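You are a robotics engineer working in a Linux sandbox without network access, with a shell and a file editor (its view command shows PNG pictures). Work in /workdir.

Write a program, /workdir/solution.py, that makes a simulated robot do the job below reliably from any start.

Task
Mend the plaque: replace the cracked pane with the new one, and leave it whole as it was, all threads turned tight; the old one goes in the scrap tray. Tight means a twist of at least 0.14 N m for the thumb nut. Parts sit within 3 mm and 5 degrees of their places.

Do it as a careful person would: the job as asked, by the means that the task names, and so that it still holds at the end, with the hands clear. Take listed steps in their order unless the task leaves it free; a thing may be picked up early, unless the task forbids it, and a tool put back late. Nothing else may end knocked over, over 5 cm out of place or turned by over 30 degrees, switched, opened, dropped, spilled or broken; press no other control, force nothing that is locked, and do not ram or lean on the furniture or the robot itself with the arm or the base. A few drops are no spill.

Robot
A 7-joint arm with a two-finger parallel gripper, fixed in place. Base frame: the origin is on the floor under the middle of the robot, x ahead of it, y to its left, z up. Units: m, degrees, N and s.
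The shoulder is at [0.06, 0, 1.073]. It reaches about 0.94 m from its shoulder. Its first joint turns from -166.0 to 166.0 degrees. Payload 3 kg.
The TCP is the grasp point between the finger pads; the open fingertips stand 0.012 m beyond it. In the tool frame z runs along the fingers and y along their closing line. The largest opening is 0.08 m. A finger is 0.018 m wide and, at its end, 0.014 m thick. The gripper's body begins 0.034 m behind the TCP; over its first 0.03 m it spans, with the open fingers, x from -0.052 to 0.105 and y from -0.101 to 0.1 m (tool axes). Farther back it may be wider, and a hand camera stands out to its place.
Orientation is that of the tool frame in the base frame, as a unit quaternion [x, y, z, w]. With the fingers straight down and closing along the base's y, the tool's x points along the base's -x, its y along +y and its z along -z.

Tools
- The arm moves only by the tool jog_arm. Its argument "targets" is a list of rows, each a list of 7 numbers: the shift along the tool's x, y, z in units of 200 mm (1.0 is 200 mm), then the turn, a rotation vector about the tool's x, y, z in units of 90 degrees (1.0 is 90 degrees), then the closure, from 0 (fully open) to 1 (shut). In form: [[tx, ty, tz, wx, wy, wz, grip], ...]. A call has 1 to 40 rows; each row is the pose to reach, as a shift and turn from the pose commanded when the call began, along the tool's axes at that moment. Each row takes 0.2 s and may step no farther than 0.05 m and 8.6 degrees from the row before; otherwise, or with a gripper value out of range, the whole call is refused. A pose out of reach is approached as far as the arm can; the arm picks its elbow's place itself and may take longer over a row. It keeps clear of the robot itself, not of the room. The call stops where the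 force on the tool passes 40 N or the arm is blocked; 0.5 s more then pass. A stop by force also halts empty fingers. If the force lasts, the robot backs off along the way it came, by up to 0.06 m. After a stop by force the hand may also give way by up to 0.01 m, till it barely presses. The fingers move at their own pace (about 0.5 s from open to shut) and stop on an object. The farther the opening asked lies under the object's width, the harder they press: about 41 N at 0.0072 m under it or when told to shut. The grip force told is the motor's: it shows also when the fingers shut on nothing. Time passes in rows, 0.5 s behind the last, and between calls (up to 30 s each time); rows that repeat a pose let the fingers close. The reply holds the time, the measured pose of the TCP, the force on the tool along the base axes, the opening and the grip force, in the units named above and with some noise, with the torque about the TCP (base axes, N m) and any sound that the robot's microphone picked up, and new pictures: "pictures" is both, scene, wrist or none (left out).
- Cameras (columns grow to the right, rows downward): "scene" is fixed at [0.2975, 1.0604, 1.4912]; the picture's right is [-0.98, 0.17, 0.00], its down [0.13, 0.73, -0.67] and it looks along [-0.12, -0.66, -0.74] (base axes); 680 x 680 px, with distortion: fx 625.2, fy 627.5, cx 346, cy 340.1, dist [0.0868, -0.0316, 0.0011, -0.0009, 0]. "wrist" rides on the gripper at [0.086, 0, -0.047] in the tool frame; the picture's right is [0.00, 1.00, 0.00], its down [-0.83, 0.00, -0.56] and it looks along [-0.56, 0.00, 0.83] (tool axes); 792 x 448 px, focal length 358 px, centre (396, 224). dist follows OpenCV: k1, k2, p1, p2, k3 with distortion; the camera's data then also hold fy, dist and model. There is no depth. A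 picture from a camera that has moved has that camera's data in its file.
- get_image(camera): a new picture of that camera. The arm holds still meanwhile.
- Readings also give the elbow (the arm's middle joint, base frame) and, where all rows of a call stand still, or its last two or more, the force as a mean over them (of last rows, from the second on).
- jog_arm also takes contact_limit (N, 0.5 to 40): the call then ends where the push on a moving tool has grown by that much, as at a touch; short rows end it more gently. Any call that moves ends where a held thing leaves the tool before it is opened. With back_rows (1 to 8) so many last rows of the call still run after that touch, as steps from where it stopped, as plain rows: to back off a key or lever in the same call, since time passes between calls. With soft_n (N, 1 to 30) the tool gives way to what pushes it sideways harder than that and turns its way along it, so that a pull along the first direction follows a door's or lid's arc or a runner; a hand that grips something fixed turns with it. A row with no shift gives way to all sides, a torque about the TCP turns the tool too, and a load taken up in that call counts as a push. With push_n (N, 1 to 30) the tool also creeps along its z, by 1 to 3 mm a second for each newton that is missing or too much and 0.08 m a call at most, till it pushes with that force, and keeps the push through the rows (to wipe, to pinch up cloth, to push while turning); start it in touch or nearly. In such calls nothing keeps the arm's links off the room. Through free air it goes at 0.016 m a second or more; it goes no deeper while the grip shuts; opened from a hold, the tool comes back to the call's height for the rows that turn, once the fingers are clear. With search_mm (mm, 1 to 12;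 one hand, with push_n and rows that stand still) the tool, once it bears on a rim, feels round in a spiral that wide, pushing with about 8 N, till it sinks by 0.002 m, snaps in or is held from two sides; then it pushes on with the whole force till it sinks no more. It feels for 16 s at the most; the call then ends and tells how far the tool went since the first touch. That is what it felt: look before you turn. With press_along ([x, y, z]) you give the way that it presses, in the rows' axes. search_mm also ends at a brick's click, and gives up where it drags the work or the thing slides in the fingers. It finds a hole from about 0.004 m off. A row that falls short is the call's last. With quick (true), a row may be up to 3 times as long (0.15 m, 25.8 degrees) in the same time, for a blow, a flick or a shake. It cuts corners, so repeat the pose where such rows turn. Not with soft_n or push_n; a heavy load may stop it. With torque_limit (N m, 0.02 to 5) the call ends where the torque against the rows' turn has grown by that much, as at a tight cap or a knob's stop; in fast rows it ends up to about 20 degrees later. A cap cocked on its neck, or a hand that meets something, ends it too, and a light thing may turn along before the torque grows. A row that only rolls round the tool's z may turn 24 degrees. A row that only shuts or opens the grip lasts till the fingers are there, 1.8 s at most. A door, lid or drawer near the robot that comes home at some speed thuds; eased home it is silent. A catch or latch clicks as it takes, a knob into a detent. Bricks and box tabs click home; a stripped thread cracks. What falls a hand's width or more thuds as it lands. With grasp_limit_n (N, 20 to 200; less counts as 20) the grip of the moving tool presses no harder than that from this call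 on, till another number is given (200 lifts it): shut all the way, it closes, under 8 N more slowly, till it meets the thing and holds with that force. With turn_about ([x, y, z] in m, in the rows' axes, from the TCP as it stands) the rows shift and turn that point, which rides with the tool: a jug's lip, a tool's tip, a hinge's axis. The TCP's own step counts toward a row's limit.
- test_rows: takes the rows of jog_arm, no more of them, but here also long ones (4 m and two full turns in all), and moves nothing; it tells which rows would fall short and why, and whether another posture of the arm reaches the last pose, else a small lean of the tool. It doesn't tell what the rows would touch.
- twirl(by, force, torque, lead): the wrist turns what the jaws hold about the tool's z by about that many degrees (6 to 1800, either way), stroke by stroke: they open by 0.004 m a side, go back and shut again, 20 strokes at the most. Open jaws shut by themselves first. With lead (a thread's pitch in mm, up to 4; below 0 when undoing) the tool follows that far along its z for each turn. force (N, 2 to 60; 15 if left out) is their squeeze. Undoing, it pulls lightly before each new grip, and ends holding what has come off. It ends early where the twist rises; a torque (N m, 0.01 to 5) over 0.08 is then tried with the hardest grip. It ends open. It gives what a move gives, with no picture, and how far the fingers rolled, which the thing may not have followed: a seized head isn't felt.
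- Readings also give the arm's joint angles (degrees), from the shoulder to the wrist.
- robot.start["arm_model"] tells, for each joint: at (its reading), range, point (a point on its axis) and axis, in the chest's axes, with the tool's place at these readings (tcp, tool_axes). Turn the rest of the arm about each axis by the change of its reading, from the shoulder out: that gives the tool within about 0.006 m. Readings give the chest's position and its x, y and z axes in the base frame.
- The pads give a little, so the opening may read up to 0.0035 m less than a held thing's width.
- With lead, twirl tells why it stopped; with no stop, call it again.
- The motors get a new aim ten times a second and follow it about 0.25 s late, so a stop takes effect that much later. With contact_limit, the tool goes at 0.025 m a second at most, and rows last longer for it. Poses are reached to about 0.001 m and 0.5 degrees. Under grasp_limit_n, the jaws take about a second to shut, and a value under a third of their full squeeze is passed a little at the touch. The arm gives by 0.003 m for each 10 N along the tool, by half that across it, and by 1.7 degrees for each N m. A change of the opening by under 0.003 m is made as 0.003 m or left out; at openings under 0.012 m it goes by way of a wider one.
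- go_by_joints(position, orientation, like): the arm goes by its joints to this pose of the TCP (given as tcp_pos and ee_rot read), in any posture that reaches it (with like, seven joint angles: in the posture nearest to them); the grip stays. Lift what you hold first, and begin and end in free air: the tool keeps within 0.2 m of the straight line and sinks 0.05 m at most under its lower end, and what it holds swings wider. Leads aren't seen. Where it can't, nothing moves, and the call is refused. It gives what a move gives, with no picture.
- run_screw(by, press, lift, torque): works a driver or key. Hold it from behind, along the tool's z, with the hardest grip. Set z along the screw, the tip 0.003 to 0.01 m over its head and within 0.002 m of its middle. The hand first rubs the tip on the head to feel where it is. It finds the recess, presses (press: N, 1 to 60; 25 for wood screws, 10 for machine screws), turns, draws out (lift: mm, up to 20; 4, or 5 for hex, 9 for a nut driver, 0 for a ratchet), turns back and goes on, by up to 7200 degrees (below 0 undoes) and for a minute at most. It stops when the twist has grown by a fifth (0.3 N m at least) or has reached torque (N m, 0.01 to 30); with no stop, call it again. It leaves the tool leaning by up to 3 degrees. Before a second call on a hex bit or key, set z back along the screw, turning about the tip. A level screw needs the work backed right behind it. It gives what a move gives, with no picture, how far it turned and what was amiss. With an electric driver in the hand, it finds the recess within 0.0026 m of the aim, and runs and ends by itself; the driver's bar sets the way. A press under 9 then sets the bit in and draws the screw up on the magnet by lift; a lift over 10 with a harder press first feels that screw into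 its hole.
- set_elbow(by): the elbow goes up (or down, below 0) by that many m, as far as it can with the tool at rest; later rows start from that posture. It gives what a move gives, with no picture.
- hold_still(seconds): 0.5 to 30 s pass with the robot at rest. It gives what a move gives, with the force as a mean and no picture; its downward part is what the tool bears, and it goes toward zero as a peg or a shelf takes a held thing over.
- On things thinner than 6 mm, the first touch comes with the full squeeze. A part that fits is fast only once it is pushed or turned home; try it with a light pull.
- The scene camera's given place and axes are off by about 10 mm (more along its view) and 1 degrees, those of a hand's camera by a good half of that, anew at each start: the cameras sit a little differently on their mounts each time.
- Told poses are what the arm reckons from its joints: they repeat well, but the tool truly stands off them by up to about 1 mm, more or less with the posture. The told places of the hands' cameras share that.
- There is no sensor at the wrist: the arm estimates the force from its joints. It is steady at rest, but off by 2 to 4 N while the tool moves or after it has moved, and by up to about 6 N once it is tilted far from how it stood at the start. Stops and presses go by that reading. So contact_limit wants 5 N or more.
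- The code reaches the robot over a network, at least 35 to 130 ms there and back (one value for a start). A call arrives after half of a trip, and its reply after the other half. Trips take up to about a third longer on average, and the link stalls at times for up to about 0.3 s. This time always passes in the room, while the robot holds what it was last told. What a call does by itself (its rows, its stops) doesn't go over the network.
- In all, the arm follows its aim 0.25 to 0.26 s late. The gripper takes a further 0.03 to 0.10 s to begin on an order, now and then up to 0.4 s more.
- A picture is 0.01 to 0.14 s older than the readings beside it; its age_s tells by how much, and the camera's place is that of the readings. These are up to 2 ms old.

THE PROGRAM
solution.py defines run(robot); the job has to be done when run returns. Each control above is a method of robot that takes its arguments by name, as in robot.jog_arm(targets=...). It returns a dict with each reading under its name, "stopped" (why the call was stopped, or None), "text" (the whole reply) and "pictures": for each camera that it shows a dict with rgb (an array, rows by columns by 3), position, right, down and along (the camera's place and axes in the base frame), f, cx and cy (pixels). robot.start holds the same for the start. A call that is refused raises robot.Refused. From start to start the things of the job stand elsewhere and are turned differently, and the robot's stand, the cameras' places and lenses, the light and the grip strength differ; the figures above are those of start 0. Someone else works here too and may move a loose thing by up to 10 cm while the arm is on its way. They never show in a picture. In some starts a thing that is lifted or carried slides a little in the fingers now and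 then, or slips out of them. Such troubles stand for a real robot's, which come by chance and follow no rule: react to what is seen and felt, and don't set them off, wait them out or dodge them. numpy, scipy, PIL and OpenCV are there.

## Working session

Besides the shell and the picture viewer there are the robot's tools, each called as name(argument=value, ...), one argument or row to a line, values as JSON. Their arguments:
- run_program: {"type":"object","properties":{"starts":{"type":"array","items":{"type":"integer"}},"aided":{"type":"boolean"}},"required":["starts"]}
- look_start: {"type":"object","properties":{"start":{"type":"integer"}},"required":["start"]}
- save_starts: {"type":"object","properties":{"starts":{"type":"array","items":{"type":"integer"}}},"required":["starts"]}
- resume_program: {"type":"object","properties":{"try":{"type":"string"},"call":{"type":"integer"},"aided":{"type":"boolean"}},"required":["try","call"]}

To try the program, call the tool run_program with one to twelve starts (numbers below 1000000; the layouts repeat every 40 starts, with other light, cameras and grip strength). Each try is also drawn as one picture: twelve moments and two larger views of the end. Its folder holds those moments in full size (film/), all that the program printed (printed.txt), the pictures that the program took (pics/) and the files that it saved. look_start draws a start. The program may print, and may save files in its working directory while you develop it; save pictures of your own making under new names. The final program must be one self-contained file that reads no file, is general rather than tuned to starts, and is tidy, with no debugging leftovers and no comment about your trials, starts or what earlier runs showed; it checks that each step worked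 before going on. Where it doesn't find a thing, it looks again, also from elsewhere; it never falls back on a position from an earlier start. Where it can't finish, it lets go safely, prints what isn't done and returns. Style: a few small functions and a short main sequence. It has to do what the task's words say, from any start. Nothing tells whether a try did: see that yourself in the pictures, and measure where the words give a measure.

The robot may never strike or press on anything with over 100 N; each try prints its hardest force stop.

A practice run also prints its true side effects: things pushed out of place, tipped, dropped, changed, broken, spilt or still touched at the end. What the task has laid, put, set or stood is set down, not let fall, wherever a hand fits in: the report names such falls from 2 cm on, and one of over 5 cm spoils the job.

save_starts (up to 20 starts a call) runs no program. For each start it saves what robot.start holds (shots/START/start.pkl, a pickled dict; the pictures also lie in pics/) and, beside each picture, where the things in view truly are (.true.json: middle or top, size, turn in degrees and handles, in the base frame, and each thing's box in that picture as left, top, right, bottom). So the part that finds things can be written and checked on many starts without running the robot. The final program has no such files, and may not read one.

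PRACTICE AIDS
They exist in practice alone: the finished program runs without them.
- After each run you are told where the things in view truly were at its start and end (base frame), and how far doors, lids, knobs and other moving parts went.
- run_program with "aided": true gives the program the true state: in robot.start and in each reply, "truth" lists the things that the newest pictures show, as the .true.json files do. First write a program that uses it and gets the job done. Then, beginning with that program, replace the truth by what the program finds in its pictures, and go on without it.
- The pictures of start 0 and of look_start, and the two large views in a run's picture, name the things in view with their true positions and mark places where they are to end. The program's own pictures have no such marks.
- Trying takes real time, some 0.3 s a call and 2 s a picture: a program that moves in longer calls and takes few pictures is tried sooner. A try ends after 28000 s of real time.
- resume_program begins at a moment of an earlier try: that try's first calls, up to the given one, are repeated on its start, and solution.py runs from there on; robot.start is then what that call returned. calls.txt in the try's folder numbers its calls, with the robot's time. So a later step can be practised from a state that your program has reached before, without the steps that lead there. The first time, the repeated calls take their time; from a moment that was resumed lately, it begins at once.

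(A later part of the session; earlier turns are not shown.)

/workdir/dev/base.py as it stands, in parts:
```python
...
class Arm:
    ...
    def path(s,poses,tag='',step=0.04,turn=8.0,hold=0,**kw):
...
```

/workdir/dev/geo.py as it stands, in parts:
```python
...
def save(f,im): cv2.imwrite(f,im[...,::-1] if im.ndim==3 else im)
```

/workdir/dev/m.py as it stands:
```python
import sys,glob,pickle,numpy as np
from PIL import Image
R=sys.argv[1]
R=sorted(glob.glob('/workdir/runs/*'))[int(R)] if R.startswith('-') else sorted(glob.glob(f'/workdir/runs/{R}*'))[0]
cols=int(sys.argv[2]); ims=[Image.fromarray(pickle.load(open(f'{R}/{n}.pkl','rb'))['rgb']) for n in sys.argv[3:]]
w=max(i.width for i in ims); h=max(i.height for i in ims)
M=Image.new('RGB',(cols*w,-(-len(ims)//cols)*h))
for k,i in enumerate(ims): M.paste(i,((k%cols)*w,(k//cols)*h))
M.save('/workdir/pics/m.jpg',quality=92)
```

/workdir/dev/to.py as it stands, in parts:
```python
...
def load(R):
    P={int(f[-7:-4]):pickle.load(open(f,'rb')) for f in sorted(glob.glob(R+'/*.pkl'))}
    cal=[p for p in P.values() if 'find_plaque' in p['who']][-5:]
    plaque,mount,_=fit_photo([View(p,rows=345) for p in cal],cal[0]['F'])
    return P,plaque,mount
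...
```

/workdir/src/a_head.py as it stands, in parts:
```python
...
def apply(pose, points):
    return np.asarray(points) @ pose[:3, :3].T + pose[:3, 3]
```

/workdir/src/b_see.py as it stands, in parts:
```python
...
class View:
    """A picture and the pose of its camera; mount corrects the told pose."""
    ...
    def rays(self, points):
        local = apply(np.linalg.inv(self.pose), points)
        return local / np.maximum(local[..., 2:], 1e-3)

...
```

run_program(
  starts=[21,22,23,24,25,26,27,28,29,30,31,32],
  aided=true,
)

```text
start 21: the program ran to its end; ended at 1081 s after 264 calls; force stops 0; side effects: none; picture: runs/028_start21/film.png
truly, at the start (base frame, m): new pane middle [0.155, 0.778, 0.752], turned -45.0 degrees; thumb nut middle [0.213, 0.621, 0.765], turned -45.0 degrees; thumb nut middle [0.281, 0.553, 0.765], turned -45.0 degrees; thumb nut middle [0.346, 0.685, 0.765], turned -45.0 degrees; cracked pane middle [0.297, 0.636, 0.756], turned -45.0 degrees; scrap top [0.467, 0.467, 0.724], turned -45.0 degrees
truly, at the end (base frame, m): new pane middle [0.298, 0.637, 0.756], turned -46.0 degrees; thumb nut middle [0.214, 0.622, 0.765], turned 21.0 degrees; thumb nut middle [0.281, 0.553, 0.765], turned -85.0 degrees; thumb nut middle [0.347, 0.685, 0.765], turned -28.0 degrees; cracked pane middle [0.484, 0.481, 0.726], turned -45.0 degrees; scrap top [0.47, 0.471, 0.724], turned -45.0 degrees; arched plaque middle [0.298, 0.637, 0.742], turned -46.0 degrees; scrap tray middle [0.47, 0.471, 0.733], turned -45.0 degrees; large picture frame middle [0.604, 0.746, 0.727], turned 138.0 degrees; grey frame glass middle [0.604, 0.746, 0.727], turned 138.0 degrees; spotted backing board middle [0.604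, 0.746, 0.724], turned 138.0 degrees; silver pickup picture middle [0.382, 0.982, 0.72], its own corners [[0.222, 0.975, 0.72], [0.347, 0.826, 0.72], [0.542, 0.99, 0.72], [0.417, 1.139, 0.72]], 100% lying open; purple brochure page middle [0.405, 0.988, 0.72], its own corners [[0.366, 0.816, 0.72], [0.579, 1.012, 0.72], [0.444, 1.16, 0.72], [0.23, 0.964, 0.721]], 100% lying open; black pickup picture middle [0.416, 0.992, 0.721], its own corners [[0.385, 0.813, 0.72], [0.595, 1.023, 0.72], [0.447, 1.171, 0.72], [0.237, 0.961, 0.721]], 100% lying open
fit_nut: a nut is no longer where it was seen
The plaque is mended.

start 22: the program ran to its end; ended at 936 s after 243 calls; force stops 0; side effects: none; picture: runs/028_start22/film.png
truly, at the start (base frame, m): new pane middle [0.332, 0.672, 0.752], turned -45.0 degrees; thumb nut middle [0.39, 0.515, 0.765], turned -45.0 degrees; thumb nut middle [0.458, 0.447, 0.765], turned -45.0 degrees; thumb nut middle [0.523, 0.579, 0.765], turned -45.0 degrees; cracked pane middle [0.474, 0.53, 0.756], turned -45.0 degrees; scrap top [0.643, 0.361, 0.724], turned -45.0 degrees; scrap tray middle [0.643, 0.361, 0.733], turned -45.0 degrees; arched plaque middle [0.474, 0.53, 0.742], turned -45.0 degrees
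truly, at the end (base frame, m): new pane middle [0.475, 0.531, 0.756], turned -46.0 degrees; thumb nut middle [0.391, 0.516, 0.765], turned 23.0 degrees; thumb nut middle [0.458, 0.447, 0.765], turned -11.0 degrees; thumb nut middle [0.524, 0.579, 0.765], turned -18.0 degrees; cracked pane middle [0.661, 0.376, 0.726], turned -45.0 degrees; scrap top [0.648, 0.365, 0.724], turned -45.0 degrees; arched plaque middle [0.475, 0.53, 0.742], turned -46.0 degrees; scrap tray middle [0.648, 0.365, 0.733], turned -45.0 degrees; large picture frame middle [0.781, 0.64, 0.727], turned 138.0 degrees; grey frame glass middle [0.781, 0.64, 0.727], turned 138.0 degrees; spotted backing board middle [0.781, 0.64, 0.724], turned 138.0 degrees; silver pickup picture middle [0.559, 0.876, 0.72], its own corners [[0.399, 0.869, 0.72], [0.524, 0.719, 0.72], [0.72, 0.883, 0.72], [0.594, 1.033, 0.72]], 100% lying open; purple brochure page middle [0.582, 0.882, 0.72], its own corners [[0.543, 0.71, 0.72], [0.756, 0.906, 0.72], [0.621, 1.053, 0.72], [0.407, 0.858, 0.721]], 100% lying open; black pickup picture middle [0.593, 0.886, 0.721], its own corners [[0.562, 0.707, 0.72], [0.773, 0.917, 0.72], [0.624, 1.065, 0.72], [0.414, 0.855, 0.721]], 100% lying open
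The plaque is mended.

start 23: the program ran to its end; ended at 882 s after 242 calls; force stops 0; side effects: none; picture: runs/028_start23/film.png
truly, at the start (base frame, m): new pane middle [0.262, 0.672, 0.752], turned -45.0 degrees; thumb nut middle [0.32, 0.515, 0.765], turned -45.0 degrees; thumb nut middle [0.387, 0.447, 0.765], turned -45.0 degrees; thumb nut middle [0.452, 0.579, 0.765], turned -45.0 degrees; cracked pane middle [0.403, 0.53, 0.756], turned -45.0 degrees; scrap top [0.573, 0.361, 0.724], turned -45.0 degrees; arched plaque middle [0.403, 0.53, 0.742], turned -45.0 degrees; scrap tray middle [0.573, 0.361, 0.733], turned -45.0 degrees
truly, at the end (base frame, m): new pane middle [0.404, 0.531, 0.756], turned -46.0 degrees; thumb nut middle [0.32, 0.516, 0.765], turned -49.0 degrees; thumb nut middle [0.387, 0.447, 0.765], turned -16.0 degrees; thumb nut middle [0.452, 0.579, 0.765], turned -28.0 degrees; cracked pane middle [0.584, 0.374, 0.726], turned -45.0 degrees; scrap top [0.577, 0.366, 0.724], turned -45.0 degrees; arched plaque middle [0.403, 0.531, 0.742], turned -45.0 degrees; scrap tray middle [0.577, 0.366, 0.733], turned -45.0 degrees; large picture frame middle [0.711, 0.64, 0.727], turned 138.0 degrees; grey frame glass middle [0.711, 0.64, 0.727], turned 138.0 degrees; spotted backing board middle [0.711, 0.64, 0.724], turned 138.0 degrees; silver pickup picture middle [0.489, 0.876, 0.72], its own corners [[0.328, 0.869, 0.72], [0.454, 0.719, 0.72], [0.649, 0.883, 0.72], [0.524, 1.033, 0.72]], 100% lying open; purple brochure page middle [0.511, 0.882, 0.72], its own corners [[0.472, 0.71, 0.72], [0.686, 0.906, 0.72], [0.551, 1.053, 0.72], [0.337, 0.858, 0.721]], 100% lying open; black pickup picture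 middle [0.523, 0.886, 0.721], its own corners [[0.492, 0.707, 0.72], [0.702, 0.917, 0.72], [0.553, 1.065, 0.72], [0.343, 0.855, 0.721]], 100% lying open
The plaque is mended.

start 24: the program ran to its end; ended at 878 s after 253 calls; force stops 0; side effects: none; picture: runs/028_start24/film.png
truly, at the start (base frame, m): new pane middle [0.297, 0.778, 0.752], turned -45.0 degrees; thumb nut middle [0.355, 0.621, 0.765], turned -45.0 degrees; thumb nut middle [0.423, 0.553, 0.765], turned -45.0 degrees; thumb nut middle [0.487, 0.685, 0.765], turned -45.0 degrees; cracked pane middle [0.438, 0.636, 0.756], turned -45.0 degrees; scrap top [0.608, 0.467, 0.724], turned -45.0 degrees; arched plaque middle [0.438, 0.637, 0.742], turned -45.0 degrees; scrap tray middle [0.608, 0.467, 0.733], turned -45.0 degrees
truly, at the end (base frame, m): new pane middle [0.439, 0.636, 0.756], turned -45.0 degrees; thumb nut middle [0.355, 0.622, 0.765], turned -50.0 degrees; thumb nut middle [0.422, 0.553, 0.765], turned -13.0 degrees; thumb nut middle [0.488, 0.685, 0.765], turned -9.0 degrees; cracked pane middle [0.624, 0.483, 0.726], turned -45.0 degrees; scrap top [0.612, 0.471, 0.724], turned -45.0 degrees; arched plaque middle [0.439, 0.637, 0.742], turned -46.0 degrees; scrap tray middle [0.612, 0.471, 0.733], turned -45.0 degrees; large picture frame middle [0.746, 0.746, 0.727], turned 138.0 degrees; grey frame glass middle [0.746, 0.746, 0.727], turned 138.0 degrees; spotted backing board middle [0.746, 0.746, 0.724], turned 138.0 degrees; silver pickup picture middle [0.524, 0.982, 0.72], its own corners [[0.363, 0.975, 0.72], [0.489, 0.826, 0.72], [0.684, 0.99, 0.72], [0.559, 1.139, 0.72]], 100% lying open; purple brochure page middle [0.546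, 0.988, 0.72], its own corners [[0.507, 0.816, 0.72], [0.721, 1.012, 0.72], [0.585, 1.16, 0.72], [0.372, 0.964, 0.721]], 100% lying open; black pickup picture middle [0.558, 0.992, 0.721], its own corners [[0.527, 0.813, 0.72], [0.737, 1.023, 0.72], [0.588, 1.172, 0.72], [0.378, 0.961, 0.721]], 100% lying open
The plaque is mended.

start 25: the program ran to its end; ended at 1195 s after 305 calls; force stops 0; side effects: none; picture: runs/028_start25/film.png
truly, at the start (base frame, m): new pane middle [0.226, 0.778, 0.752], turned -45.0 degrees; thumb nut middle [0.284, 0.621, 0.765], turned -45.0 degrees; thumb nut middle [0.352, 0.553, 0.765], turned -45.0 degrees; thumb nut middle [0.416, 0.685, 0.765], turned -45.0 degrees; cracked pane middle [0.367, 0.636, 0.756], turned -45.0 degrees; scrap top [0.537, 0.467, 0.724], turned -45.0 degrees; brass hanger middle [0.705, 0.232, 0.735], turned -45.0 degrees; scrap tray middle [0.537, 0.467, 0.733], turned -45.0 degrees; wall bumper middle [0.722, 0.282, 0.735], turned -45.0 degrees; wall bumper middle [0.756, 0.248, 0.735], turned -45.0 degrees; wall bumper middle [0.756, 0.316, 0.735], turned -45.0 degrees; wall bumper middle [0.79, 0.282, 0.735], turned -45.0 degrees; left steel tab middle [0.829, 0.168, 0.746], turned to 100.0 degrees (shut 0.0, open 100.0)
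truly, at the end (base frame, m): new pane middle [0.368, 0.637, 0.756], turned -45.0 degrees; thumb nut middle [0.284, 0.622, 0.765], turned -79.0 degrees; thumb nut middle [0.352, 0.554, 0.765], turned -25.0 degrees; thumb nut middle [0.417, 0.685, 0.765], turned -25.0 degrees; cracked pane middle [0.553, 0.483, 0.726], turned -45.0 degrees; scrap top [0.541, 0.47, 0.724], turned -45.0 degrees; arched plaque middle [0.368, 0.637, 0.742], turned -46.0 degrees; scrap tray middle [0.541, 0.47, 0.733], turned -45.0 degrees; large picture frame middle [0.675, 0.746, 0.727], turned 138.0 degrees; grey frame glass middle [0.675, 0.746, 0.727], turned 138.0 degrees; spotted backing board middle [0.675, 0.746, 0.724], turned 138.0 degrees; silver pickup picture middle [0.453, 0.982, 0.72], its own corners [[0.293, 0.975, 0.72], [0.418, 0.826, 0.72], [0.613, 0.99, 0.72], [0.488, 1.139, 0.72]], 100% lying open; purple brochure page middle [0.475, 0.988, 0.72], its own corners [[0.436, 0.816, 0.72], [0.65, 1.012, 0.72], [0.515, 1.16, 0.72], [0.301, 0.964, 0.721]], 100% lying open; black pickup picture middle [0.487, 0.992, 0.721], its own corners [[0.456, 0.813, 0.72], [0.666, 1.023, 0.72], [0.517, 1.172, 0.72], [0.308, 0.961, 0.721]], 100% lying open
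truly, parts that move: left steel tab turns from 0 (shut) to 100 (open) degrees: 100 at the start, 100 to 100 on the way, 100 at the end
fit_nut: a nut does not come tight
The plaque is mended.

start 26: the program ran to its end; ended at 834 s after 241 calls; force stops 0; side effects: none; picture: runs/028_start26/film.png
truly, at the start (base frame, m): new pane middle [0.332, 0.742, 0.752], turned -45.0 degrees; thumb nut middle [0.39, 0.586, 0.765], turned -45.0 degrees; thumb nut middle [0.458, 0.518, 0.765], turned -45.0 degrees; thumb nut middle [0.522, 0.65, 0.765], turned -45.0 degrees; cracked pane middle [0.473, 0.601, 0.756], turned -45.0 degrees; scrap top [0.643, 0.432, 0.724], turned -45.0 degrees
truly, at the end (base frame, m): new pane middle [0.473, 0.601, 0.756], turned -45.0 degrees; thumb nut middle [0.39, 0.587, 0.765], turned -47.0 degrees; thumb nut middle [0.458, 0.518, 0.765], turned -23.0 degrees; thumb nut middle [0.523, 0.65, 0.765], turned -28.0 degrees; cracked pane middle [0.66, 0.446, 0.726], turned -45.0 degrees; scrap top [0.647, 0.435, 0.724], turned -45.0 degrees; arched plaque middle [0.474, 0.601, 0.742], turned -46.0 degrees; scrap tray middle [0.647, 0.435, 0.733], turned -45.0 degrees; large picture frame middle [0.781, 0.711, 0.727], turned 138.0 degrees; grey frame glass middle [0.781, 0.711, 0.727], turned 138.0 degrees; spotted backing board middle [0.781, 0.711, 0.724], turned 138.0 degrees; silver pickup picture middle [0.559, 0.947, 0.72], its own corners [[0.399, 0.94, 0.72], [0.524, 0.79, 0.72], [0.719, 0.954, 0.72], [0.594, 1.104, 0.72]], 100% lying open; purple brochure page middle [0.582, 0.953, 0.72], its own corners [[0.542, 0.781, 0.72], [0.756, 0.977, 0.72], [0.621, 1.124, 0.72], [0.407, 0.928, 0.721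]], 100% lying open; black pickup picture middle [0.593, 0.957, 0.721], its own corners [[0.562, 0.778, 0.72], [0.772, 0.988, 0.72], [0.624, 1.136, 0.72], [0.414, 0.926, 0.721]], 100% lying open
The plaque is mended.

start 27: the program ran to its end; ended at 283 s after 153 calls; force stops 0; side effects: none; picture: runs/028_start27/film.png
truly, at the start (base frame, m): new pane middle [0.191, 0.742, 0.752], turned -45.0 degrees; thumb nut middle [0.249, 0.586, 0.765], turned -45.0 degrees; thumb nut middle [0.317, 0.518, 0.765], turned -45.0 degrees; thumb nut middle [0.381, 0.65, 0.765], turned -45.0 degrees; cracked pane middle [0.332, 0.601, 0.756], turned -45.0 degrees; scrap top [0.502, 0.432, 0.724], turned -45.0 degrees; scrap tray middle [0.502, 0.432, 0.733], turned -45.0 degrees; arched plaque middle [0.332, 0.601, 0.742], turned -45.0 degrees; wall bumper middle [0.687, 0.247, 0.735], turned -45.0 degrees; brass hanger middle [0.67, 0.196, 0.735], turned -45.0 degrees
truly, at the end (base frame, m): new pane middle [0.191, 0.742, 0.752], turned -45.0 degrees; thumb nut middle [0.249, 0.586, 0.765], turned -45.0 degrees; thumb nut middle [0.317, 0.518, 0.765], turned -45.0 degrees; thumb nut middle [0.381, 0.65, 0.765], turned -45.0 degrees; cracked pane middle [0.332, 0.601, 0.756], turned -45.0 degrees; scrap top [0.502, 0.432, 0.724], turned -45.0 degrees; arched plaque middle [0.332, 0.601, 0.742], turned -45.0 degrees; scrap tray middle [0.502, 0.432, 0.733], turned -45.0 degrees; silver pickup picture middle [0.418, 0.947, 0.72], its own corners [[0.257, 0.94, 0.72], [0.383, 0.79, 0.72], [0.578, 0.954, 0.72], [0.452, 1.104, 0.72]], 100% lying open; large picture frame middle [0.64, 0.711, 0.727], turned 138.0 degrees; grey frame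 glass middle [0.64, 0.711, 0.727], turned 138.0 degrees; spotted backing board middle [0.64, 0.711, 0.724], turned 138.0 degrees; purple brochure page middle [0.44, 0.953, 0.72], its own corners [[0.401, 0.781, 0.72], [0.615, 0.977, 0.72], [0.479, 1.124, 0.72], [0.266, 0.928, 0.721]], 100% lying open; black pickup picture middle [0.451, 0.957, 0.721], its own corners [[0.421, 0.778, 0.72], [0.631, 0.988, 0.72], [0.482, 1.136, 0.72], [0.272, 0.926, 0.721]], 100% lying open
find_tray: the scrap tray was not found
find_tray: the scrap tray was not found
find_tray: the scrap tray was not found
find_tray: the scrap tray was not found
find_tray: the scrap tray was not found
Not done: find the scrap tray, take off nut 1, take off nut 2, take off nut 3, scrap the cracked pane, fit the new pane, do up nut 3, do up nut 2, do up nut 1

start 28: the program ran to its end; ended at 927 s after 255 calls; force stops 0; side effects: none; picture: runs/028_start28/film.png
truly, at the start (base frame, m): new pane middle [0.262, 0.742, 0.752], turned -45.0 degrees; thumb nut middle [0.32, 0.585, 0.765], turned -45.0 degrees; thumb nut middle [0.387, 0.518, 0.765], turned -45.0 degrees; thumb nut middle [0.452, 0.65, 0.765], turned -45.0 degrees; cracked pane middle [0.403, 0.601, 0.756], turned -45.0 degrees; scrap top [0.573, 0.431, 0.724], turned -45.0 degrees
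truly, at the end (base frame, m): new pane middle [0.403, 0.601, 0.756], turned -46.0 degrees; thumb nut middle [0.32, 0.587, 0.765], turned 25.0 degrees; thumb nut middle [0.387, 0.518, 0.765], turned 164.0 degrees; thumb nut middle [0.453, 0.65, 0.765], turned -16.0 degrees; cracked pane middle [0.589, 0.445, 0.726], turned -45.0 degrees; scrap top [0.576, 0.435, 0.724], turned -45.0 degrees; arched plaque middle [0.404, 0.601, 0.742], turned -46.0 degrees; scrap tray middle [0.576, 0.435, 0.733], turned -45.0 degrees; large picture frame middle [0.711, 0.711, 0.727], turned 138.0 degrees; grey frame glass middle [0.711, 0.711, 0.727], turned 138.0 degrees; spotted backing board middle [0.711, 0.711, 0.724], turned 138.0 degrees; silver pickup picture middle [0.489, 0.947, 0.72], its own corners [[0.328, 0.94, 0.72], [0.454, 0.79, 0.72], [0.649, 0.954, 0.72], [0.524, 1.103, 0.72]], 100% lying open; purple brochure page middle [0.511, 0.952, 0.72], its own corners [[0.472, 0.781, 0.72], [0.686, 0.977, 0.72], [0.551, 1.124, 0.72], [0.337, 0.928, 0.721]], 100% lying open; black pickup picture middle [0.523, 0.957, 0.721], its own corners [[0.492, 0.777, 0.72], [0.702, 0.987, 0.72], [0.553, 1.136, 0.72], [0.343, 0.926, 0.721]], 100% lying open
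The plaque is mended.

start 29: the program ran to its end; ended at 1366 s after 311 calls; force stops 0; side effects: none; picture: runs/028_start29/film.png
truly, at the start (base frame, m): new pane middle [0.191, 0.672, 0.752], turned -45.0 degrees; thumb nut middle [0.249, 0.515, 0.765], turned -45.0 degrees; thumb nut middle [0.317, 0.447, 0.765], turned -45.0 degrees; thumb nut middle [0.381, 0.579, 0.765], turned -45.0 degrees; cracked pane middle [0.332, 0.53, 0.756], turned -45.0 degrees; scrap top [0.502, 0.361, 0.724], turned -45.0 degrees; arched plaque middle [0.332, 0.53, 0.742], turned -45.0 degrees; scrap tray middle [0.502, 0.361, 0.733], turned -45.0 degrees
truly, at the end (base frame, m): new pane middle [0.334, 0.53, 0.756], turned -45.0 degrees; thumb nut middle [0.249, 0.514, 0.765], turned -51.0 degrees; thumb nut middle [0.317, 0.447, 0.765], turned -146.0 degrees; thumb nut middle [0.381, 0.579, 0.765], turned -21.0 degrees; cracked pane middle [0.519, 0.376, 0.726], turned -45.0 degrees; scrap top [0.506, 0.365, 0.724], turned -45.0 degrees; arched plaque middle [0.333, 0.53, 0.742], turned -45.0 degrees; scrap tray middle [0.506, 0.365, 0.733], turned -45.0 degrees; large picture frame middle [0.64, 0.64, 0.727], turned 138.0 degrees; grey frame glass middle [0.64, 0.64, 0.727], turned 138.0 degrees; spotted backing board middle [0.64, 0.64, 0.724], turned 138.0 degrees; silver pickup picture middle [0.418, 0.876, 0.72], its own corners [[0.257, 0.869, 0.72], [0.383, 0.72, 0.72], [0.578, 0.884, 0.72], [0.452, 1.033, 0.72]], 100% lying open; purple brochure page middle [0.44, 0.882, 0.72], its own corners [[0.401, 0.71, 0.72], [0.615, 0.906, 0.72], [0.479, 1.054, 0.72], [0.266, 0.858, 0.721]], 100% lying open; black pickup picture middle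 [0.451, 0.886, 0.721], its own corners [[0.421, 0.707, 0.72], [0.631, 0.917, 0.72], [0.482, 1.065, 0.72], [0.272, 0.855, 0.721]], 100% lying open
fit_nut: a nut is no longer where it was seen
fit_nut: a nut does not come tight
The plaque is mended.

start 30: the program ran to its end; ended at 969 s after 256 calls; force stops 0; side effects: none; picture: runs/028_start30/film.png
truly, at the start (base frame, m): new pane middle [0.155, 0.778, 0.752], turned -45.0 degrees; thumb nut middle [0.213, 0.621, 0.765], turned -45.0 degrees; thumb nut middle [0.281, 0.553, 0.765], turned -45.0 degrees; thumb nut middle [0.346, 0.685, 0.765], turned -45.0 degrees; cracked pane middle [0.297, 0.636, 0.756], turned -45.0 degrees; scrap top [0.467, 0.467, 0.724], turned -45.0 degrees; scrap tray middle [0.467, 0.467, 0.733], turned -45.0 degrees; brass hanger middle [0.634, 0.231, 0.735], turned -45.0 degrees; wall bumper middle [0.651, 0.282, 0.735], turned -45.0 degrees; wall bumper middle [0.685, 0.248, 0.735], turned -45.0 degrees; wall bumper middle [0.685, 0.316, 0.735], turned -45.0 degrees; wall bumper middle [0.719, 0.282, 0.735], turned -45.0 degrees; left steel tab middle [0.758, 0.168, 0.746], turned to 100.0 degrees (shut 0.0, open 100.0)
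truly, at the end (base frame, m): new pane middle [0.298, 0.636, 0.756], turned -45.0 degrees; thumb nut middle [0.214, 0.622, 0.765], turned -49.0 degrees; thumb nut middle [0.281, 0.553, 0.765], turned -30.0 degrees; thumb nut middle [0.346, 0.685, 0.765], turned -21.0 degrees; cracked pane middle [0.481, 0.483, 0.726], turned -45.0 degrees; scrap top [0.47, 0.47, 0.724], turned -45.0 degrees; arched plaque middle [0.297, 0.636, 0.742], turned -45.0 degrees; scrap tray middle [0.47, 0.47, 0.733], turned -45.0 degrees; large picture frame middle [0.604, 0.746, 0.727], turned 138.0 degrees; grey frame glass middle [0.604, 0.746, 0.727], turned 138.0 degrees; spotted backing board middle [0.604, 0.746, 0.724], turned 138.0 degrees; silver pickup picture middle [0.382, 0.982, 0.72], its own corners [[0.222, 0.975, 0.72], [0.347, 0.826, 0.72], [0.542, 0.99, 0.72], [0.417, 1.139, 0.72]], 100% lying open; purple brochure page middle [0.405, 0.988, 0.72], its own corners [[0.366, 0.816, 0.72], [0.579, 1.012, 0.72], [0.444, 1.16, 0.72], [0.23, 0.964, 0.721]], 100% lying open; black pickup picture middle [0.416, 0.992, 0.721], its own corners [[0.385, 0.813, 0.72], [0.595, 1.023, 0.72], [0.447, 1.171, 0.72], [0.237, 0.961, 0.721]], 100% lying open
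truly, parts that move: left steel tab turns from 0 (shut) to 100 (open) degrees: 100 at the start, 100 to 100 on the way, 100 at the end
The plaque is mended.

start 31: the program ran to its end; ended at 1225 s after 443 calls; force stops 0; side effects: none; picture: runs/028_start31/film.png
truly, at the start (base frame, m): new pane middle [0.332, 0.672, 0.752], turned -45.0 degrees; thumb nut middle [0.39, 0.515, 0.765], turned -45.0 degrees; thumb nut middle [0.458, 0.447, 0.765], turned -45.0 degrees; thumb nut middle [0.522, 0.579, 0.765], turned -45.0 degrees; cracked pane middle [0.473, 0.53, 0.756], turned -45.0 degrees; scrap top [0.643, 0.361, 0.724], turned -45.0 degrees; arched plaque middle [0.474, 0.531, 0.742], turned -45.0 degrees; scrap tray middle [0.643, 0.361, 0.733], turned -45.0 degrees
truly, at the end (base frame, m): new pane middle [0.474, 0.531, 0.756], turned -45.0 degrees; thumb nut middle [0.39, 0.515, 0.765], turned 23.0 degrees; thumb nut middle [0.457, 0.447, 0.765], turned -15.0 degrees; thumb nut middle [0.543, 0.417, 0.731], turned -149.0 degrees; cracked pane middle [0.659, 0.377, 0.726], turned -45.0 degrees; scrap top [0.647, 0.365, 0.724], turned -45.0 degrees; arched plaque middle [0.473, 0.531, 0.742], turned -45.0 degrees; silver pickup picture middle [0.559, 0.876, 0.72], its own corners [[0.399, 0.869, 0.72], [0.524, 0.72, 0.72], [0.719, 0.884, 0.72], [0.594, 1.033, 0.72]], 100% lying open; purple brochure page middle [0.582, 0.882, 0.72], its own corners [[0.542, 0.71, 0.72], [0.756, 0.906, 0.72], [0.621, 1.054, 0.72], [0.407, 0.858, 0.721]], 100% lying open; scrap tray middle [0.647, 0.365, 0.733], turned -45.0 degrees; black pickup picture middle [0.593, 0.886, 0.721], its own corners [[0.562, 0.707, 0.72], [0.772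, 0.917, 0.72], [0.624, 1.065, 0.72], [0.414, 0.855, 0.721]], 100% lying open; large picture frame middle [0.781, 0.64, 0.727], turned 138.0 degrees; grey frame glass middle [0.781, 0.64, 0.727], turned 138.0 degrees; spotted backing board middle [0.781, 0.64, 0.724], turned 138.0 degrees
truly, parts that move: left steel tab turns from 0 (shut) to 100 (open) degrees: 100 at the start, 100 to 100 on the way, 100 at the end; far left steel tab turns from 0 (shut) to 100 (open) degrees: 100 at the start, 100 to 100 on the way, 100 at the end
fit_nut: stopped in row 4: the held thing left the tool; the commanded pose is now the measured one
fit_nut: the thumb nut was not found
fit_nut: the thumb nut was not found
fit_nut: the thumb nut was not found
fit_nut: the thumb nut was not found
Not done: do up nut 1

start 32: the program ran to its end; ended at 949 s after 244 calls; force stops 0; side effects: none; picture: runs/028_start32/film.png
truly, at the start (base frame, m): new pane middle [0.261, 0.672, 0.752], turned -45.0 degrees; thumb nut middle [0.319, 0.515, 0.765], turned -45.0 degrees; thumb nut middle [0.387, 0.447, 0.765], turned -45.0 degrees; thumb nut middle [0.452, 0.579, 0.765], turned -45.0 degrees; cracked pane middle [0.403, 0.53, 0.756], turned -45.0 degrees; scrap top [0.573, 0.361, 0.724], turned -45.0 degrees; scrap tray middle [0.573, 0.361, 0.733], turned -45.0 degrees; brass hanger middle [0.74, 0.125, 0.735], turned -45.0 degrees; wall bumper middle [0.757, 0.176, 0.735], turned -45.0 degrees; arched plaque middle [0.403, 0.53, 0.742], turned -45.0 degrees; wall bumper middle [0.791, 0.21, 0.735], turned -45.0 degrees; wall bumper middle [0.791, 0.142, 0.735], turned -45.0 degrees
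truly, at the end (base frame, m): new pane middle [0.404, 0.531, 0.756], turned -45.0 degrees; thumb nut middle [0.32, 0.516, 0.765], turned -50.0 degrees; thumb nut middle [0.388, 0.447, 0.765], turned -19.0 degrees; thumb nut middle [0.453, 0.579, 0.765], turned -21.0 degrees; cracked pane middle [0.589, 0.376, 0.726], turned -45.0 degrees; scrap top [0.576, 0.365, 0.724], turned -45.0 degrees; arched plaque middle [0.404, 0.531, 0.742], turned -45.0 degrees; scrap tray middle [0.576, 0.365, 0.733], turned -45.0 degrees; large picture frame middle [0.71, 0.64, 0.727], turned 138.0 degrees; grey frame glass middle [0.71, 0.64, 0.727], turned 138.0 degrees; spotted backing board middle [0.71, 0.64, 0.724], turned 138.0 degrees; silver pickup picture middle [0.488, 0.876, 0.72], its own corners [[0.328, 0.869, 0.72], [0.453, 0.72, 0.72], [0.649, 0.884, 0.72], [0.523, 1.033, 0.72]], 100% lying open; purple brochure page middle [0.511, 0.882, 0.72], its own corners [[0.472, 0.71, 0.72], [0.685, 0.906, 0.72], [0.55, 1.054, 0.72], [0.336, 0.858, 0.721]], 100% lying open; black pickup picture middle [0.522, 0.886, 0.721], its own corners [[0.492, 0.707, 0.72], [0.701, 0.917, 0.72], [0.553, 1.065, 0.72], [0.343, 0.855, 0.721]], 100% lying open
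The plaque is mended.
```

```bash
cd /workdir && grep -n "come tight" -B22 -A32 runs/028_start25/log.txt | grep -v "PIC\|## " | cut -c1-215; echo; grep -n "come tight" -B14 runs/028_start29/log.txt | cut -c1-215;  grep "## locate" runs/028_start27/log.txt | head -8
```

```text
266-174 close_on_nut<pick_nut<fit_nut jog_ t522 [114.3 -65.5  14.5] F [0. 1. 2.] Tz -0.02 g 35.7 0 q 46 44 9 109 -14 28 -106 
267-175 grip<close_on_nut<pick_nut<fit_nut jog_ t524 [114.4 -65.6  14.4] F [0. 1. 2.] Tz 0.0 g 21.7 22 q 46 44 9 109 -14 28 -106 
268-176 carry_nut<fit_nut jog_ t527 [-48.4 -69.4  74.1] F [-0.  1. -1.] Tz 0.12 g 21.7 22 q 53 44 18 100 -20 40 -123 
269-      >> N(-48.3,-70.1,67 y-33 t0 h15)
270-177 touch<fit_nut jog_ t531 [-47.8 -69.9  58.7] F [-1.  0.  2.] Tz 0.02 g 21.7 22 q 54 46 18 99 -20 38 -123 stopped in row 18: the force on the tool changed by as much as was asked; the commanded pose now lies o
271-178 touch<fit_nut jog_ t532 [-47.8 -69.9  58.7] F [-0.  0.  2.] Tz 0.02 g 21.7 22 q 53 46 18 99 -20 38 -123 stopped in row 4: the force on the tool changed by as much as was asked; the commanded pose now lies on
272-179 spin_nut<fit_nut jog_ t542 [-48.1 -69.7  58.2] F [-0.  1. -1.] Tz 0.07 g 28.5 0 q 61 44 10 100 -11 37 -84 
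273-180 spin_nut<fit_nut jog_ t551 [-48.2 -70.3  56.4] F [-2.  0. -1.] Tz -0.02 g 28.5 0 q 68 44 2 100 -2 36 -44 
274-181 spin_nut<fit_nut jog_ t562 [-48.2 -70.4  56. ] F [-0. -0. -0.] Tz 0.16 g 28.5 0 q 78 44 -8 100 9 36 -6 
275-182 spin_nut<fit_nut jog_ t572 [-47.3 -69.2  54.5] F [-1. -0. -2.] Tz 0.01 g 28.5 0 q 85 46 -16 99 18 37 34 
276-183 spin_nut<fit_nut jog_ t582 [-47.9 -69.6  53.6] F [-1. -1.  3.] Tz -0.05 g 21.7 22 q 85 46 -16 99 19 37 33 
277-184 spin_nut<fit_nut jog_ t592 [-47.9 -69.6  52.4] F [-1.  1.  3.] Tz 0.07 g 21.7 22 q 81 45 -12 100 14 37 14 
278-      >> N(-48.3,-70.1,45 y-1 t0 h15)
279-185 spin_nut<fit_nut jog_ t596 [-48.6 -70.1  52.6] F [-0.  0. -0.] Tz -0.04 g 27.7 0 q 54 46 17 99 -20 38 -123 
280-      >> NEW(0.5,-0.1,36 y0 t0 h4) PL(0.5,-0.1,22 y0 t0 h44)
281-186 tighten_nut<fit_nut twir t618 [-49.2 -67.6  52.6] F [-1. -1.  1.] Tz -0.01 g 34.6 0 q 74 45 -4 99 5 36 42 fingers rolled: 360.0|strokes: 3
282-      >> NEW(0.5,-0.1,36 y-1 t0 h4) PL(0.5,-0.1,22 y-1 t0 h44)
283-187 tighten_nut<fit_nut twir t679 [-48.5 -70.1  53.5] F [ 1.  0. -1.] Tz 0.01 g 34.6 0 q 122 75 -66 94 76 65 120 fingers rolled: 322.0|strokes: 9
284-      >> NEW(-0.2,-0.8,36 y0 t0 h4) PL(-0.2,-0.8,22 y0 t0 h44)
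285-188 tighten_nut<fit_nut twir t706 [-48.5 -70.1  53.5] F [ 1.  0. -1.] Tz 0.03 g 21.7 19 q 122 75 -66 94 76 65 120 fingers rolled: 2.0|strokes: 5|stopped: the arm has no room for the strokes
286-189 tighten_nut<fit_nut twir t733 [-48.5 -70.1  53.5] F [ 1.  0. -1.] Tz 0.02 g 21.7 19 q 122 75 -66 94 76 65 120 fingers rolled: 2.0|strokes: 5|stopped: the arm has no room for the strokes
287:!! fit_nut: a nut does not come tight
288-190 let_go hold t734 [-48.5 -70.1  53.5] F [ 1.  0. -1.] Tz 0.01 g 21.3 31 q 122 75 -66 94 76 65 120 
289-191 touch<let_go jog_ t735 [-47.1 -69.4  52.8] F [-2. -0. -2.] Tz -0.01 g 28.1 0 q 124 80 -70 94 81 70 119 stopped in row 2: the force on the tool changed by as much as was asked; the commanded pose now lies on 
290-192 touch<let_go jog_ t737 [-48.6 -70.1  50.3] F [-0. -0.  1.] Tz 0.03 g 28.1 0 q 125 83 -73 94 84 72 119 stopped in row 6: the force on the tool changed by as much as was asked; the commanded pose now lies on t
291-193 touch<let_go jog_ t738 [-48.4 -70.1  50.3] F [0. 0. 1.] Tz 0.01 g 28.1 0 q 125 83 -72 94 84 72 119 stopped in row 4: the force on the tool changed by as much as was asked; the commanded pose now lies on the 
292-194 grip<let_go jog_ t739 [-48.4 -70.1  50.3] F [0. 0. 0.] Tz 0.03 g 36.1 0 q 125 83 -72 94 84 72 119 
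293-195 let_go jog_ t741 [-48.8 -70.4  75.8] F [ 1.  1. -2.] Tz 0.09 g 36.1 0 q 126 82 -75 95 83 74 119 
294-196 rise<let_go jog_ t743 [-48.8 -69.7 159.4] F [-0. -0. -1.] Tz 0.11 g 36.1 0 q 128 82 -86 96 83 85 119 
295-197 travel<look<view_plaque<nut_over_seat<fit_nu go_b t746 [ -0.7   1.7 170.5] F [-1.  0. -2.] Tz -0.04 g 36.1 0 q 64 40 0 87 0 53 90 
297-199 travel<look<view_plaque<nut_over_seat<fit_nu go_b t751 [ -1.3   1.  170.3] F [-0.  0. -0.] Tz -0.08 g 36.1 0 q 62 40 3 88 -2 53 -89 
301-201 travel<remove_nut<fit_nut go_b t755 [-48.9 -70.  102.4] F [-0.  1.  1.] Tz 0.16 g 36.1 0 q 72 38 -2 101 2 40 44 
302-202 grip<remove_nut<fit_nut jog_ t756 [-48.8 -70.  102.4] F [-0.  1.  1.] Tz 0.16 g 36.1 0 q 72 38 -2 101 2 40 44 
303-203 close_on_nut<remove_nut<fit_nut jog_ t760 [-48.9 -70.1  52.5] F [0. 1. 1.] Tz 0.02 g 36.1 0 q 72 44 -2 100 2 36 44 
304-204 grip<close_on_nut<remove_nut<fit_nut jog_ t762 [-48.9 -70.1  52.5] F [0. 0. 1.] Tz 0.01 g 21.7 22 q 72 44 -2 100 2 36 44 
305-205 spin_nut<remove_nut<fit_nut jog_ t771 [-47.9 -69.8  53.7] F [ 0.  1. -0.] Tz 0.0 g 28.5 0 q 63 44 8 100 -9 36 6 
306-      >> NEW(-0.2,0.6,36 y0 t0 h4) PL(-0.2,0.6,22 y0 t0 h44)
307-206 spin_nut<remove_nut<fit_nut jog_ t781 [-49.2 -69.7  54.4] F [-1.  1. -0.] Tz 0.03 g 28.5 0 q 56 46 15 99 -18 38 -33 
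308-207 spin_nut<remove_nut<fit_nut jog_ t791 [-48.4 -69.8  55.4] F [ 1.  1. -0.] Tz 0.04 g 28.5 0 q 48 48 25 99 -28 40 -73 
309-208 spin_nut<remove_nut<fit_nut jog_ t801 [-49.3 -69.6  56.7] F [ 2.  0. -0.] Tz -0.1 g 28.5 0 q 42 50 32 98 -37 43 -113 
310-209 spin_nut<remove_nut<fit_nut jog_ t811 [-49.1 -70.   57.4] F [-0. -1. -1.] Tz 0.02 g 21.3 22 q 40 51 33 98 -38 43 -113 
311-210 spin_nut<remove_nut<fit_nut jog_ t819 [-49.  -69.6  58.6] F [-1. -0. -1.] Tz 0.14 g 28.5 0 q 70 44 0 100 0 36 45 
312-      >> PL(-1.6,-0.8,22 y0 t0 h44)
313-211 remove_nut<fit_nut twir t829 [-48.7 -70.6  63.7] F [-1.  0. -1.] Tz -0.03 g 21.7 18 q 30 57 47 97 -53 50 -195 fingers rolled: -270.0|strokes: 2|stopped: it has come off its thread and is still held
314-      >> N(-49.7,-70.1,57 y67 t0 h15)
315-212 carry_nut<park_nut<remove_nut<fit_nut jog_ t834 [113.8 -67.9  28.8] F [-1.  0. -1.] Tz 0.02 g 21.7 20 q 36 44 20 110 -27 31 -61 
316-      >> N(115.0,-67.9,22 y-93 t0 h15)
317-213 touch<park_nut<remove_nut<fit_nut jog_ t839 [114.3 -68.1  14.5] F [-1.  1.  0.] Tz -0.01 g 21.7 20 q 36 46 19 109 -28 30 -60 stopped in row 19: the force on the tool changed by as much as was asked; the comm
318-      >> N(115.0,-67.9,8 y-93 t0 h15)
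319-214 touch<park_nut<remove_nut<fit_nut jog_ t840 [114.3 -68.1  14.5] F [-2.  1.  0.] Tz 0.0 g 21.7 20 q 36 46 19 109 -28 30 -60 stopped in row 4: the force on the tool changed by as much as was asked; the command

336-219 spin_nut<fit_nut jog_ t736 [ 48.1 -71.2  54.9] F [ 0. -0. -1.] Tz 0.22 g 28.2 0 q 49 28 9 132 -13 20 9 
337-      >> PL(-0.0,-0.5,22 y0 t0 h44)
338-220 spin_nut<fit_nut jog_ t746 [ 48.2 -70.8  54.2] F [-0. -1. -0.] Tz 0.05 g 28.2 0 q 58 28 2 133 -2 20 47 
339-221 spin_nut<fit_nut jog_ t756 [ 48.5 -70.3  52.9] F [ 2. -0.  3.] Tz 0.16 g 21.3 38 q 59 28 1 133 -2 20 46 
340-222 spin_nut<fit_nut jog_ t766 [ 48.4 -70.3  52.3] F [ 0. -1.  2.] Tz 0.23 g 21.3 39 q 54 28 5 132 -7 20 28 
341-      >> N(48.1,-69.8,45 y-101 t0 h15)
342-223 spin_nut<fit_nut jog_ t769 [ 48.  -70.4  52.5] F [-1. -1. -1.] Tz 0.16 g 28.5 0 q 22 35 33 130 -44 27 -105 
343-224 tighten_nut<fit_nut twir t794 [ 47.3 -71.3  52.4] F [-1. -1. -1.] Tz 0.01 g 34.5 0 q 63 28 -2 133 3 20 43 fingers rolled: 360.0|strokes: 3
344-      >> NEW(0.7,0.2,36 y-1 t0 h4) PL(0.7,0.2,22 y-1 t0 h44)
345-225 tighten_nut<fit_nut twir t837 [ 47.8 -70.5  53.6] F [-1. -1. -2.] Tz 0.14 g 34.5 0 q 55 28 4 132 -4 20 -116 fingers rolled: 360.0|strokes: 6
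346-      >> NEW(0.7,0.2,36 y0 t0 h4) PL(-0.0,-0.5,22 y0 t0 h44)
347-226 tighten_nut<fit_nut twir t896 [ 48.9 -69.2  53. ] F [-1. -2. -0.] Tz -0.09 g 34.5 0 q 37 30 20 131 -25 22 -84 fingers rolled: 360.0|strokes: 8
348-      >> NEW(1.4,0.9,36 y-1 t0 h4) PL(0.7,0.2,22 y-1 t0 h44)
349-227 tighten_nut<fit_nut twir t920 [ 48.4 -69.9  53.5] F [-1. -0.  0.] Tz -0.03 g 34.5 0 q 67 28 -6 132 9 21 71 fingers rolled: 360.0|strokes: 3
350:!! fit_nut: a nut does not come tight
## locate z26 (-217.0,16.8 y-179.8) 0.27
## locate z26 (-380.8,-23.2 y180.0) 0.22
## locate z26 (-186.4,-12.6 y-179.8) 0.25
## locate z26 (-217.2,-25.6 y-179.8) 0.26
## locate z26 (-456.6,-36.6 y-179.8) 0.16
## locate z26 (12.2,15.4 y180.0) 0.27
## locate z26 (-217.0,16.0 y180.0) 0.24
## locate z26 (-396.8,-22.6 y180.0) 0.23
```

```bash
cd /workdir && for r in runs/028*; do echo $r $(grep "tighten_nut" $r/log.txt | sed 's/.*rolled: \([-0-9.]*\)|strokes: \([0-9]*\)\(.*\)/\1:\2\3/; s/|stopped: the twist at the wrist rose to the torque asked for/T/'); done; grep -n "left the tool" -B2 -A3 runs/028_start31/log.txt | cut -c1-220; grep "!! fit_nut: a nut is no" -B6 runs/028_start2[19]/log.txt | cut -c18-200
```

```text
runs/028_start21 360.0:3 360.0:5 252.0:6T 344.0:7T 360.0:6 245.0:4T
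runs/028_start22 271.0:4T 360.0:6 360.0:5 13.0:2T 265.0:6T
runs/028_start23 273.0:4T 360.0:6 2.0:2T 52.0:2T
runs/028_start24 38.0:2T 72.0:4T 30.0:2T
runs/028_start25 360.0:3 322.0:9 2.0:5|stopped: the arm has no room for the strokes 2.0:5|stopped: the arm has no room for the strokes 45.0:2T 2.0:2T 2.0:2T
runs/028_start26 2.0:2T 1.0:2T 42.0:2T
runs/028_start27
runs/028_start28 148.0:3T 360.0:7 159.0:4T 16.0:2T
runs/028_start29 340.0:5T 360.0:3 360.0:6 360.0:8 360.0:3 28.0:2T 360.0:4 360.0:5 245.0:7T
runs/028_start30 275.0:4T 360.0:4 360.0:3 63.0:4T 253.0:5T
runs/028_start31 360.0:3 285.0:7T 360.0:6 157.0:5T
runs/028_start32 360.0:3 360.0:6 137.0:4T 360.0:3 13.0:2T 264.0:5T
351-226 grip<close_on_nut<pick_nut<fit_nut jog_ t853 [114.3 -19.7  15. ] F [-0. -0.  1.] Tz 0.13 g 21.3 25 q 48 48 -6 101 8 32 -105 
352-      >> N(113.5,-19.9,8 y-55 t0 h15)
353:227 carry_nut<fit_nut jog_ t854 [102.6 -11.1  74. ] F [ 1.  0. -0.] Tz 0.22 g 16.1 0 q 48 41 -5 101 5 37 -107 stopped in row 4: the held thing left the tool; the commanded pose is now the measured one
354-      >> N(129.1,-31.2,11 y-104 t88 h28)
355:!! fit_nut: stopped in row 4: the held thing left the tool; the commanded pose is now the measured one
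356-228 let_go hold t856 [102.7 -10.9  74.1] F [ 1.  0. -1.] Tz 0.23 g 16.1 0 q 48 41 -5 101 5 37 -107 
357-229 grip<let_go jog_ t857 [102.7 -10.9  74.1] F [ 1.  0. -1.] Tz 0.22 g 36.1 0 q 48 41 -5 101 5 37 -107 
358-230 let_go jog_ t859 [102.6 -11.1  99.1] F [ 0. -0. -2.] Tz 0.1 g 36.1 0 q 48 38 -5 102 4 40 -106 
log.txt-190 travel<pick_nut<fit_nut go_b t718 [ 115.4 -118.4  104.2] F [-1. -1.  0.] Tz 0.26 g 34.2 0 q 70 22 -6 132 5 27 -94 
log.txt-191 grip<pick_nut<fit_nut jog_ t720 [ 115.3 -118.3  104.3] F [-1. -1.  0.] Tz 0.25 g 34.2 0 q 70 22 -6 132 5 27 -94 
log.txt-192 pick_nut<fit_nut jog_ t721 [ 115.1 -117.7   39.9] F [-1. -0. -0.] Tz 0.03 g 34.2 0 q 68 31 -3 129 6 20 -94 
log.txt-      >> N(180.6,-126.8,7 y-63 t0 h15)
log.txt-193 view<pick_nut<fit_nut PIC
log.txt-## match (112.6,-119.7 y-0.0) 0.19
log.txt:!! fit_nut: a nut is no longer where it was seen

log.txt-188 travel<pick_nut<fit_nut go_b t657 [ 115.  -116.2  104.2] F [ 0. -1.  0.] Tz -0.01 g 34.2 0 q 39 14 13 145 -9 21 -84 
log.txt-189 grip<pick_nut<fit_nut jog_ t658 [ 114.9 -116.1  104.2] F [ 0. -1. -0.] Tz -0.01 g 34.2 0 q 39 14 13 145 -9 21 -84 
log.txt-190 pick_nut<fit_nut jog_ t659 [ 115.1 -116.    39.7] F [-0. -1. -1.] Tz 0.09 g 34.2 0 q 45 25 6 143 -12 12 -81 
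log.txt-      >> N(211.4,-134.1,7 y109 t0 h15)
log.txt-191 view<pick_nut<fit_nut PIC
log.txt-## match (112.0,-118.3 y-0.2) 0.07
log.txt:!! fit_nut: a nut is no longer where it was seen
```

```bash
cd /workdir && for r in runs/028*; do echo -n "$(grep 'grip<lift_off_block' $r/log.txt | tail -1 | sed 's/.* g \([0-9.]* [0-9]*\) q.*/\1/') ; "; done; echo; grep -A24 "^230 " runs/028_start31/log.txt | cut -c1-150; python3 dev/m.py 028_start31 2 233 235
```

```text
9.9 36 ; 9.6 39 ; 10.0 34 ; 9.9 33 ; 10.3 32 ; 9.9 33 ;  ; 9.5 39 ; 9.6 39 ; 9.4 36 ; 9.9 43 ; 9.7 41 ; 
230 let_go jog_ t859 [102.6 -11.1  99.1] F [ 0. -0. -2.] Tz 0.1 g 36.1 0 q 48 38 -5 102 4 40 -106 
231 rise<let_go jog_ t860 [102.3 -11.2 159.3] F [ 0. -1. -2.] Tz 0.03 g 36.1 0 q 47 32 -4 103 3 45 -106 
232 travel<look<view_plaque<nut_over_seat<fit_nu go_b t862 [ -0.4  -0.1 170.2] F [ 0. -1. -1.] Tz 0.14 g 36.1 0 q 51 34 2 98 -1 48 -89 
233 view<look<view_plaque<nut_over_seat<fit_nut PIC
234 travel<look<view_plaque<nut_over_seat<fit_nu go_b t868 [ -1.1   0.3 170. ] F [ 1.  0. -2.] Tz 0.18 g 36.1 0 q 53 34 -2 98 1 48 89 
235 view<look<view_plaque<nut_over_seat<fit_nut PIC
## fit_photo (-1.0,0.1 y-0.0) 1.00
## nut_over_seat None
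236 travel<look<search<pick_nut<fit_nut go_b t870 [113.3 -19.5 169.9] F [-1. -2. -0.] Tz 0.16 g 36.1 0 q 43 30 0 105 0 46 90 
237 view<look<search<pick_nut<fit_nut PIC
238 travel<look<search<pick_nut<fit_nut go_b t876 [114.  -19.8 170.3] F [-2. -1. -1.] Tz 0.07 g 36.1 0 q 40 30 2 105 -2 46 -88 
239 view<look<search<pick_nut<fit_nut PIC
## locate z15 (127.2,-29.5 y-0.0) 0.40
## locate z19 (128.0,-32.9 y-0.0) 0.51
## locate z23 (129.2,-32.1 y-0.0) 0.48
## locate z27 (128.2,-30.9 y-0.0) 0.42
## locate z53 (114.8,-31.3 y-0.0) 0.27
240 travel<look<search<pick_nut<fit_nut go_b t877 [128.1 -32.5 170. ] F [-1. -0. -0.] Tz 0.09 g 36.1 0 q 39 28 2 108 -2 44 -89 
241 view<look<search<pick_nut<fit_nut PIC
242 travel<look<search<pick_nut<fit_nut go_b t882 [127.7 -32.6 170.1] F [-1.  1. -2.] Tz 0.16 g 36.1 0 q 42 28 -1 108 0 45 90 
243 view<look<search<pick_nut<fit_nut PIC
## locate z15 (127.0,-33.1 y-0.0) 0.43
## locate z19 (127.2,-32.9 y-0.0) 0.51
## locate z23 (127.2,-32.3 y-0.0) 0.43
## locate z27 (128.4,-31.7 y-0.0) 0.37
```

View /workdir/pics/m.jpg

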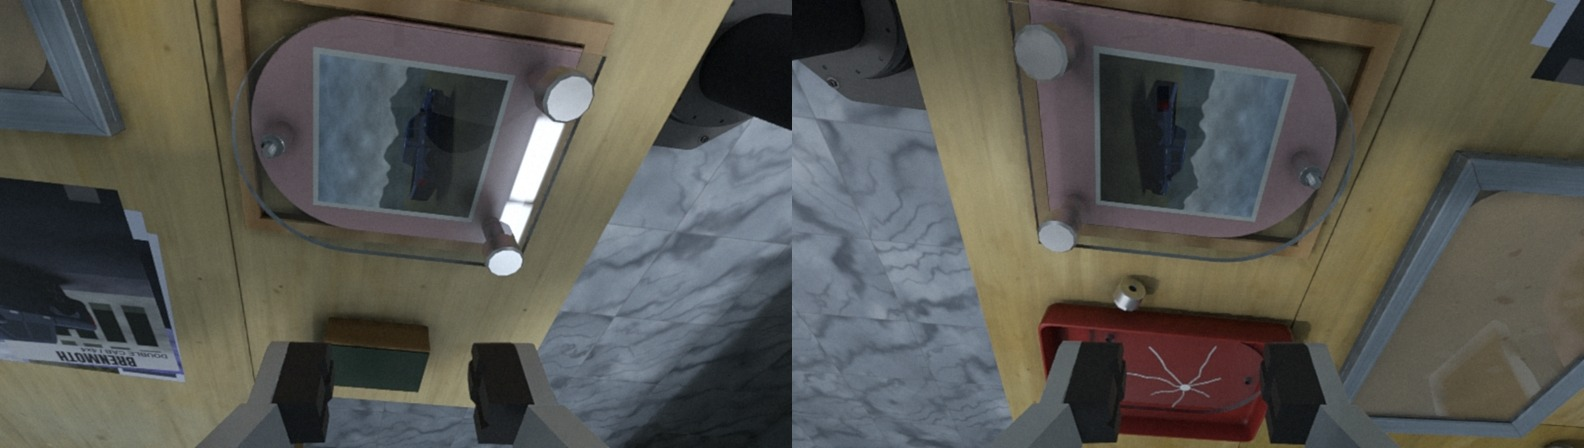

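```bash
cd /workdir && cat > dev/crop.py <<'E'
import sys; sys.path.insert(0,'dev')
from to import *
from PIL import Image
def crop(p,mount,pt,r=40,S=260):
    v=View(p,mount); px=v.middle+v.focus*v.rays(apply(p['F'],pt))[:2]
    return Image.fromarray(p['rgb']).crop((int(px[0])-r,int(px[1])-r,int(px[0])+r,int(px[1])+r)).resize((S,S),Image.BICUBIC)
if __name__=='__main__':
    ims=[]
    P,pl,m=load('runs/028_start31')
    ims+=[crop(P[n],m,[.1291,-.0312,.011]) for n in (235,237,239,241,243,247)]
    P,pl,m=load('runs/026_start20')
    ims+=[crop(P[n],m,[.1018,-.0995,.008]) for n in (289,291,293,295)]
    ims+=[crop(P[n],m,[.115,-.0196,.008]) for n in (289,291)]
    M=Image.new('RGB',(260*6,520))
    for k,i in enumerate(ims): M.paste(i,((k%6)*260,(k//6)*260))
    M.save('pics/m.jpg',quality=92)
E
python3 dev/crop.py
```

```text
(no output)
```

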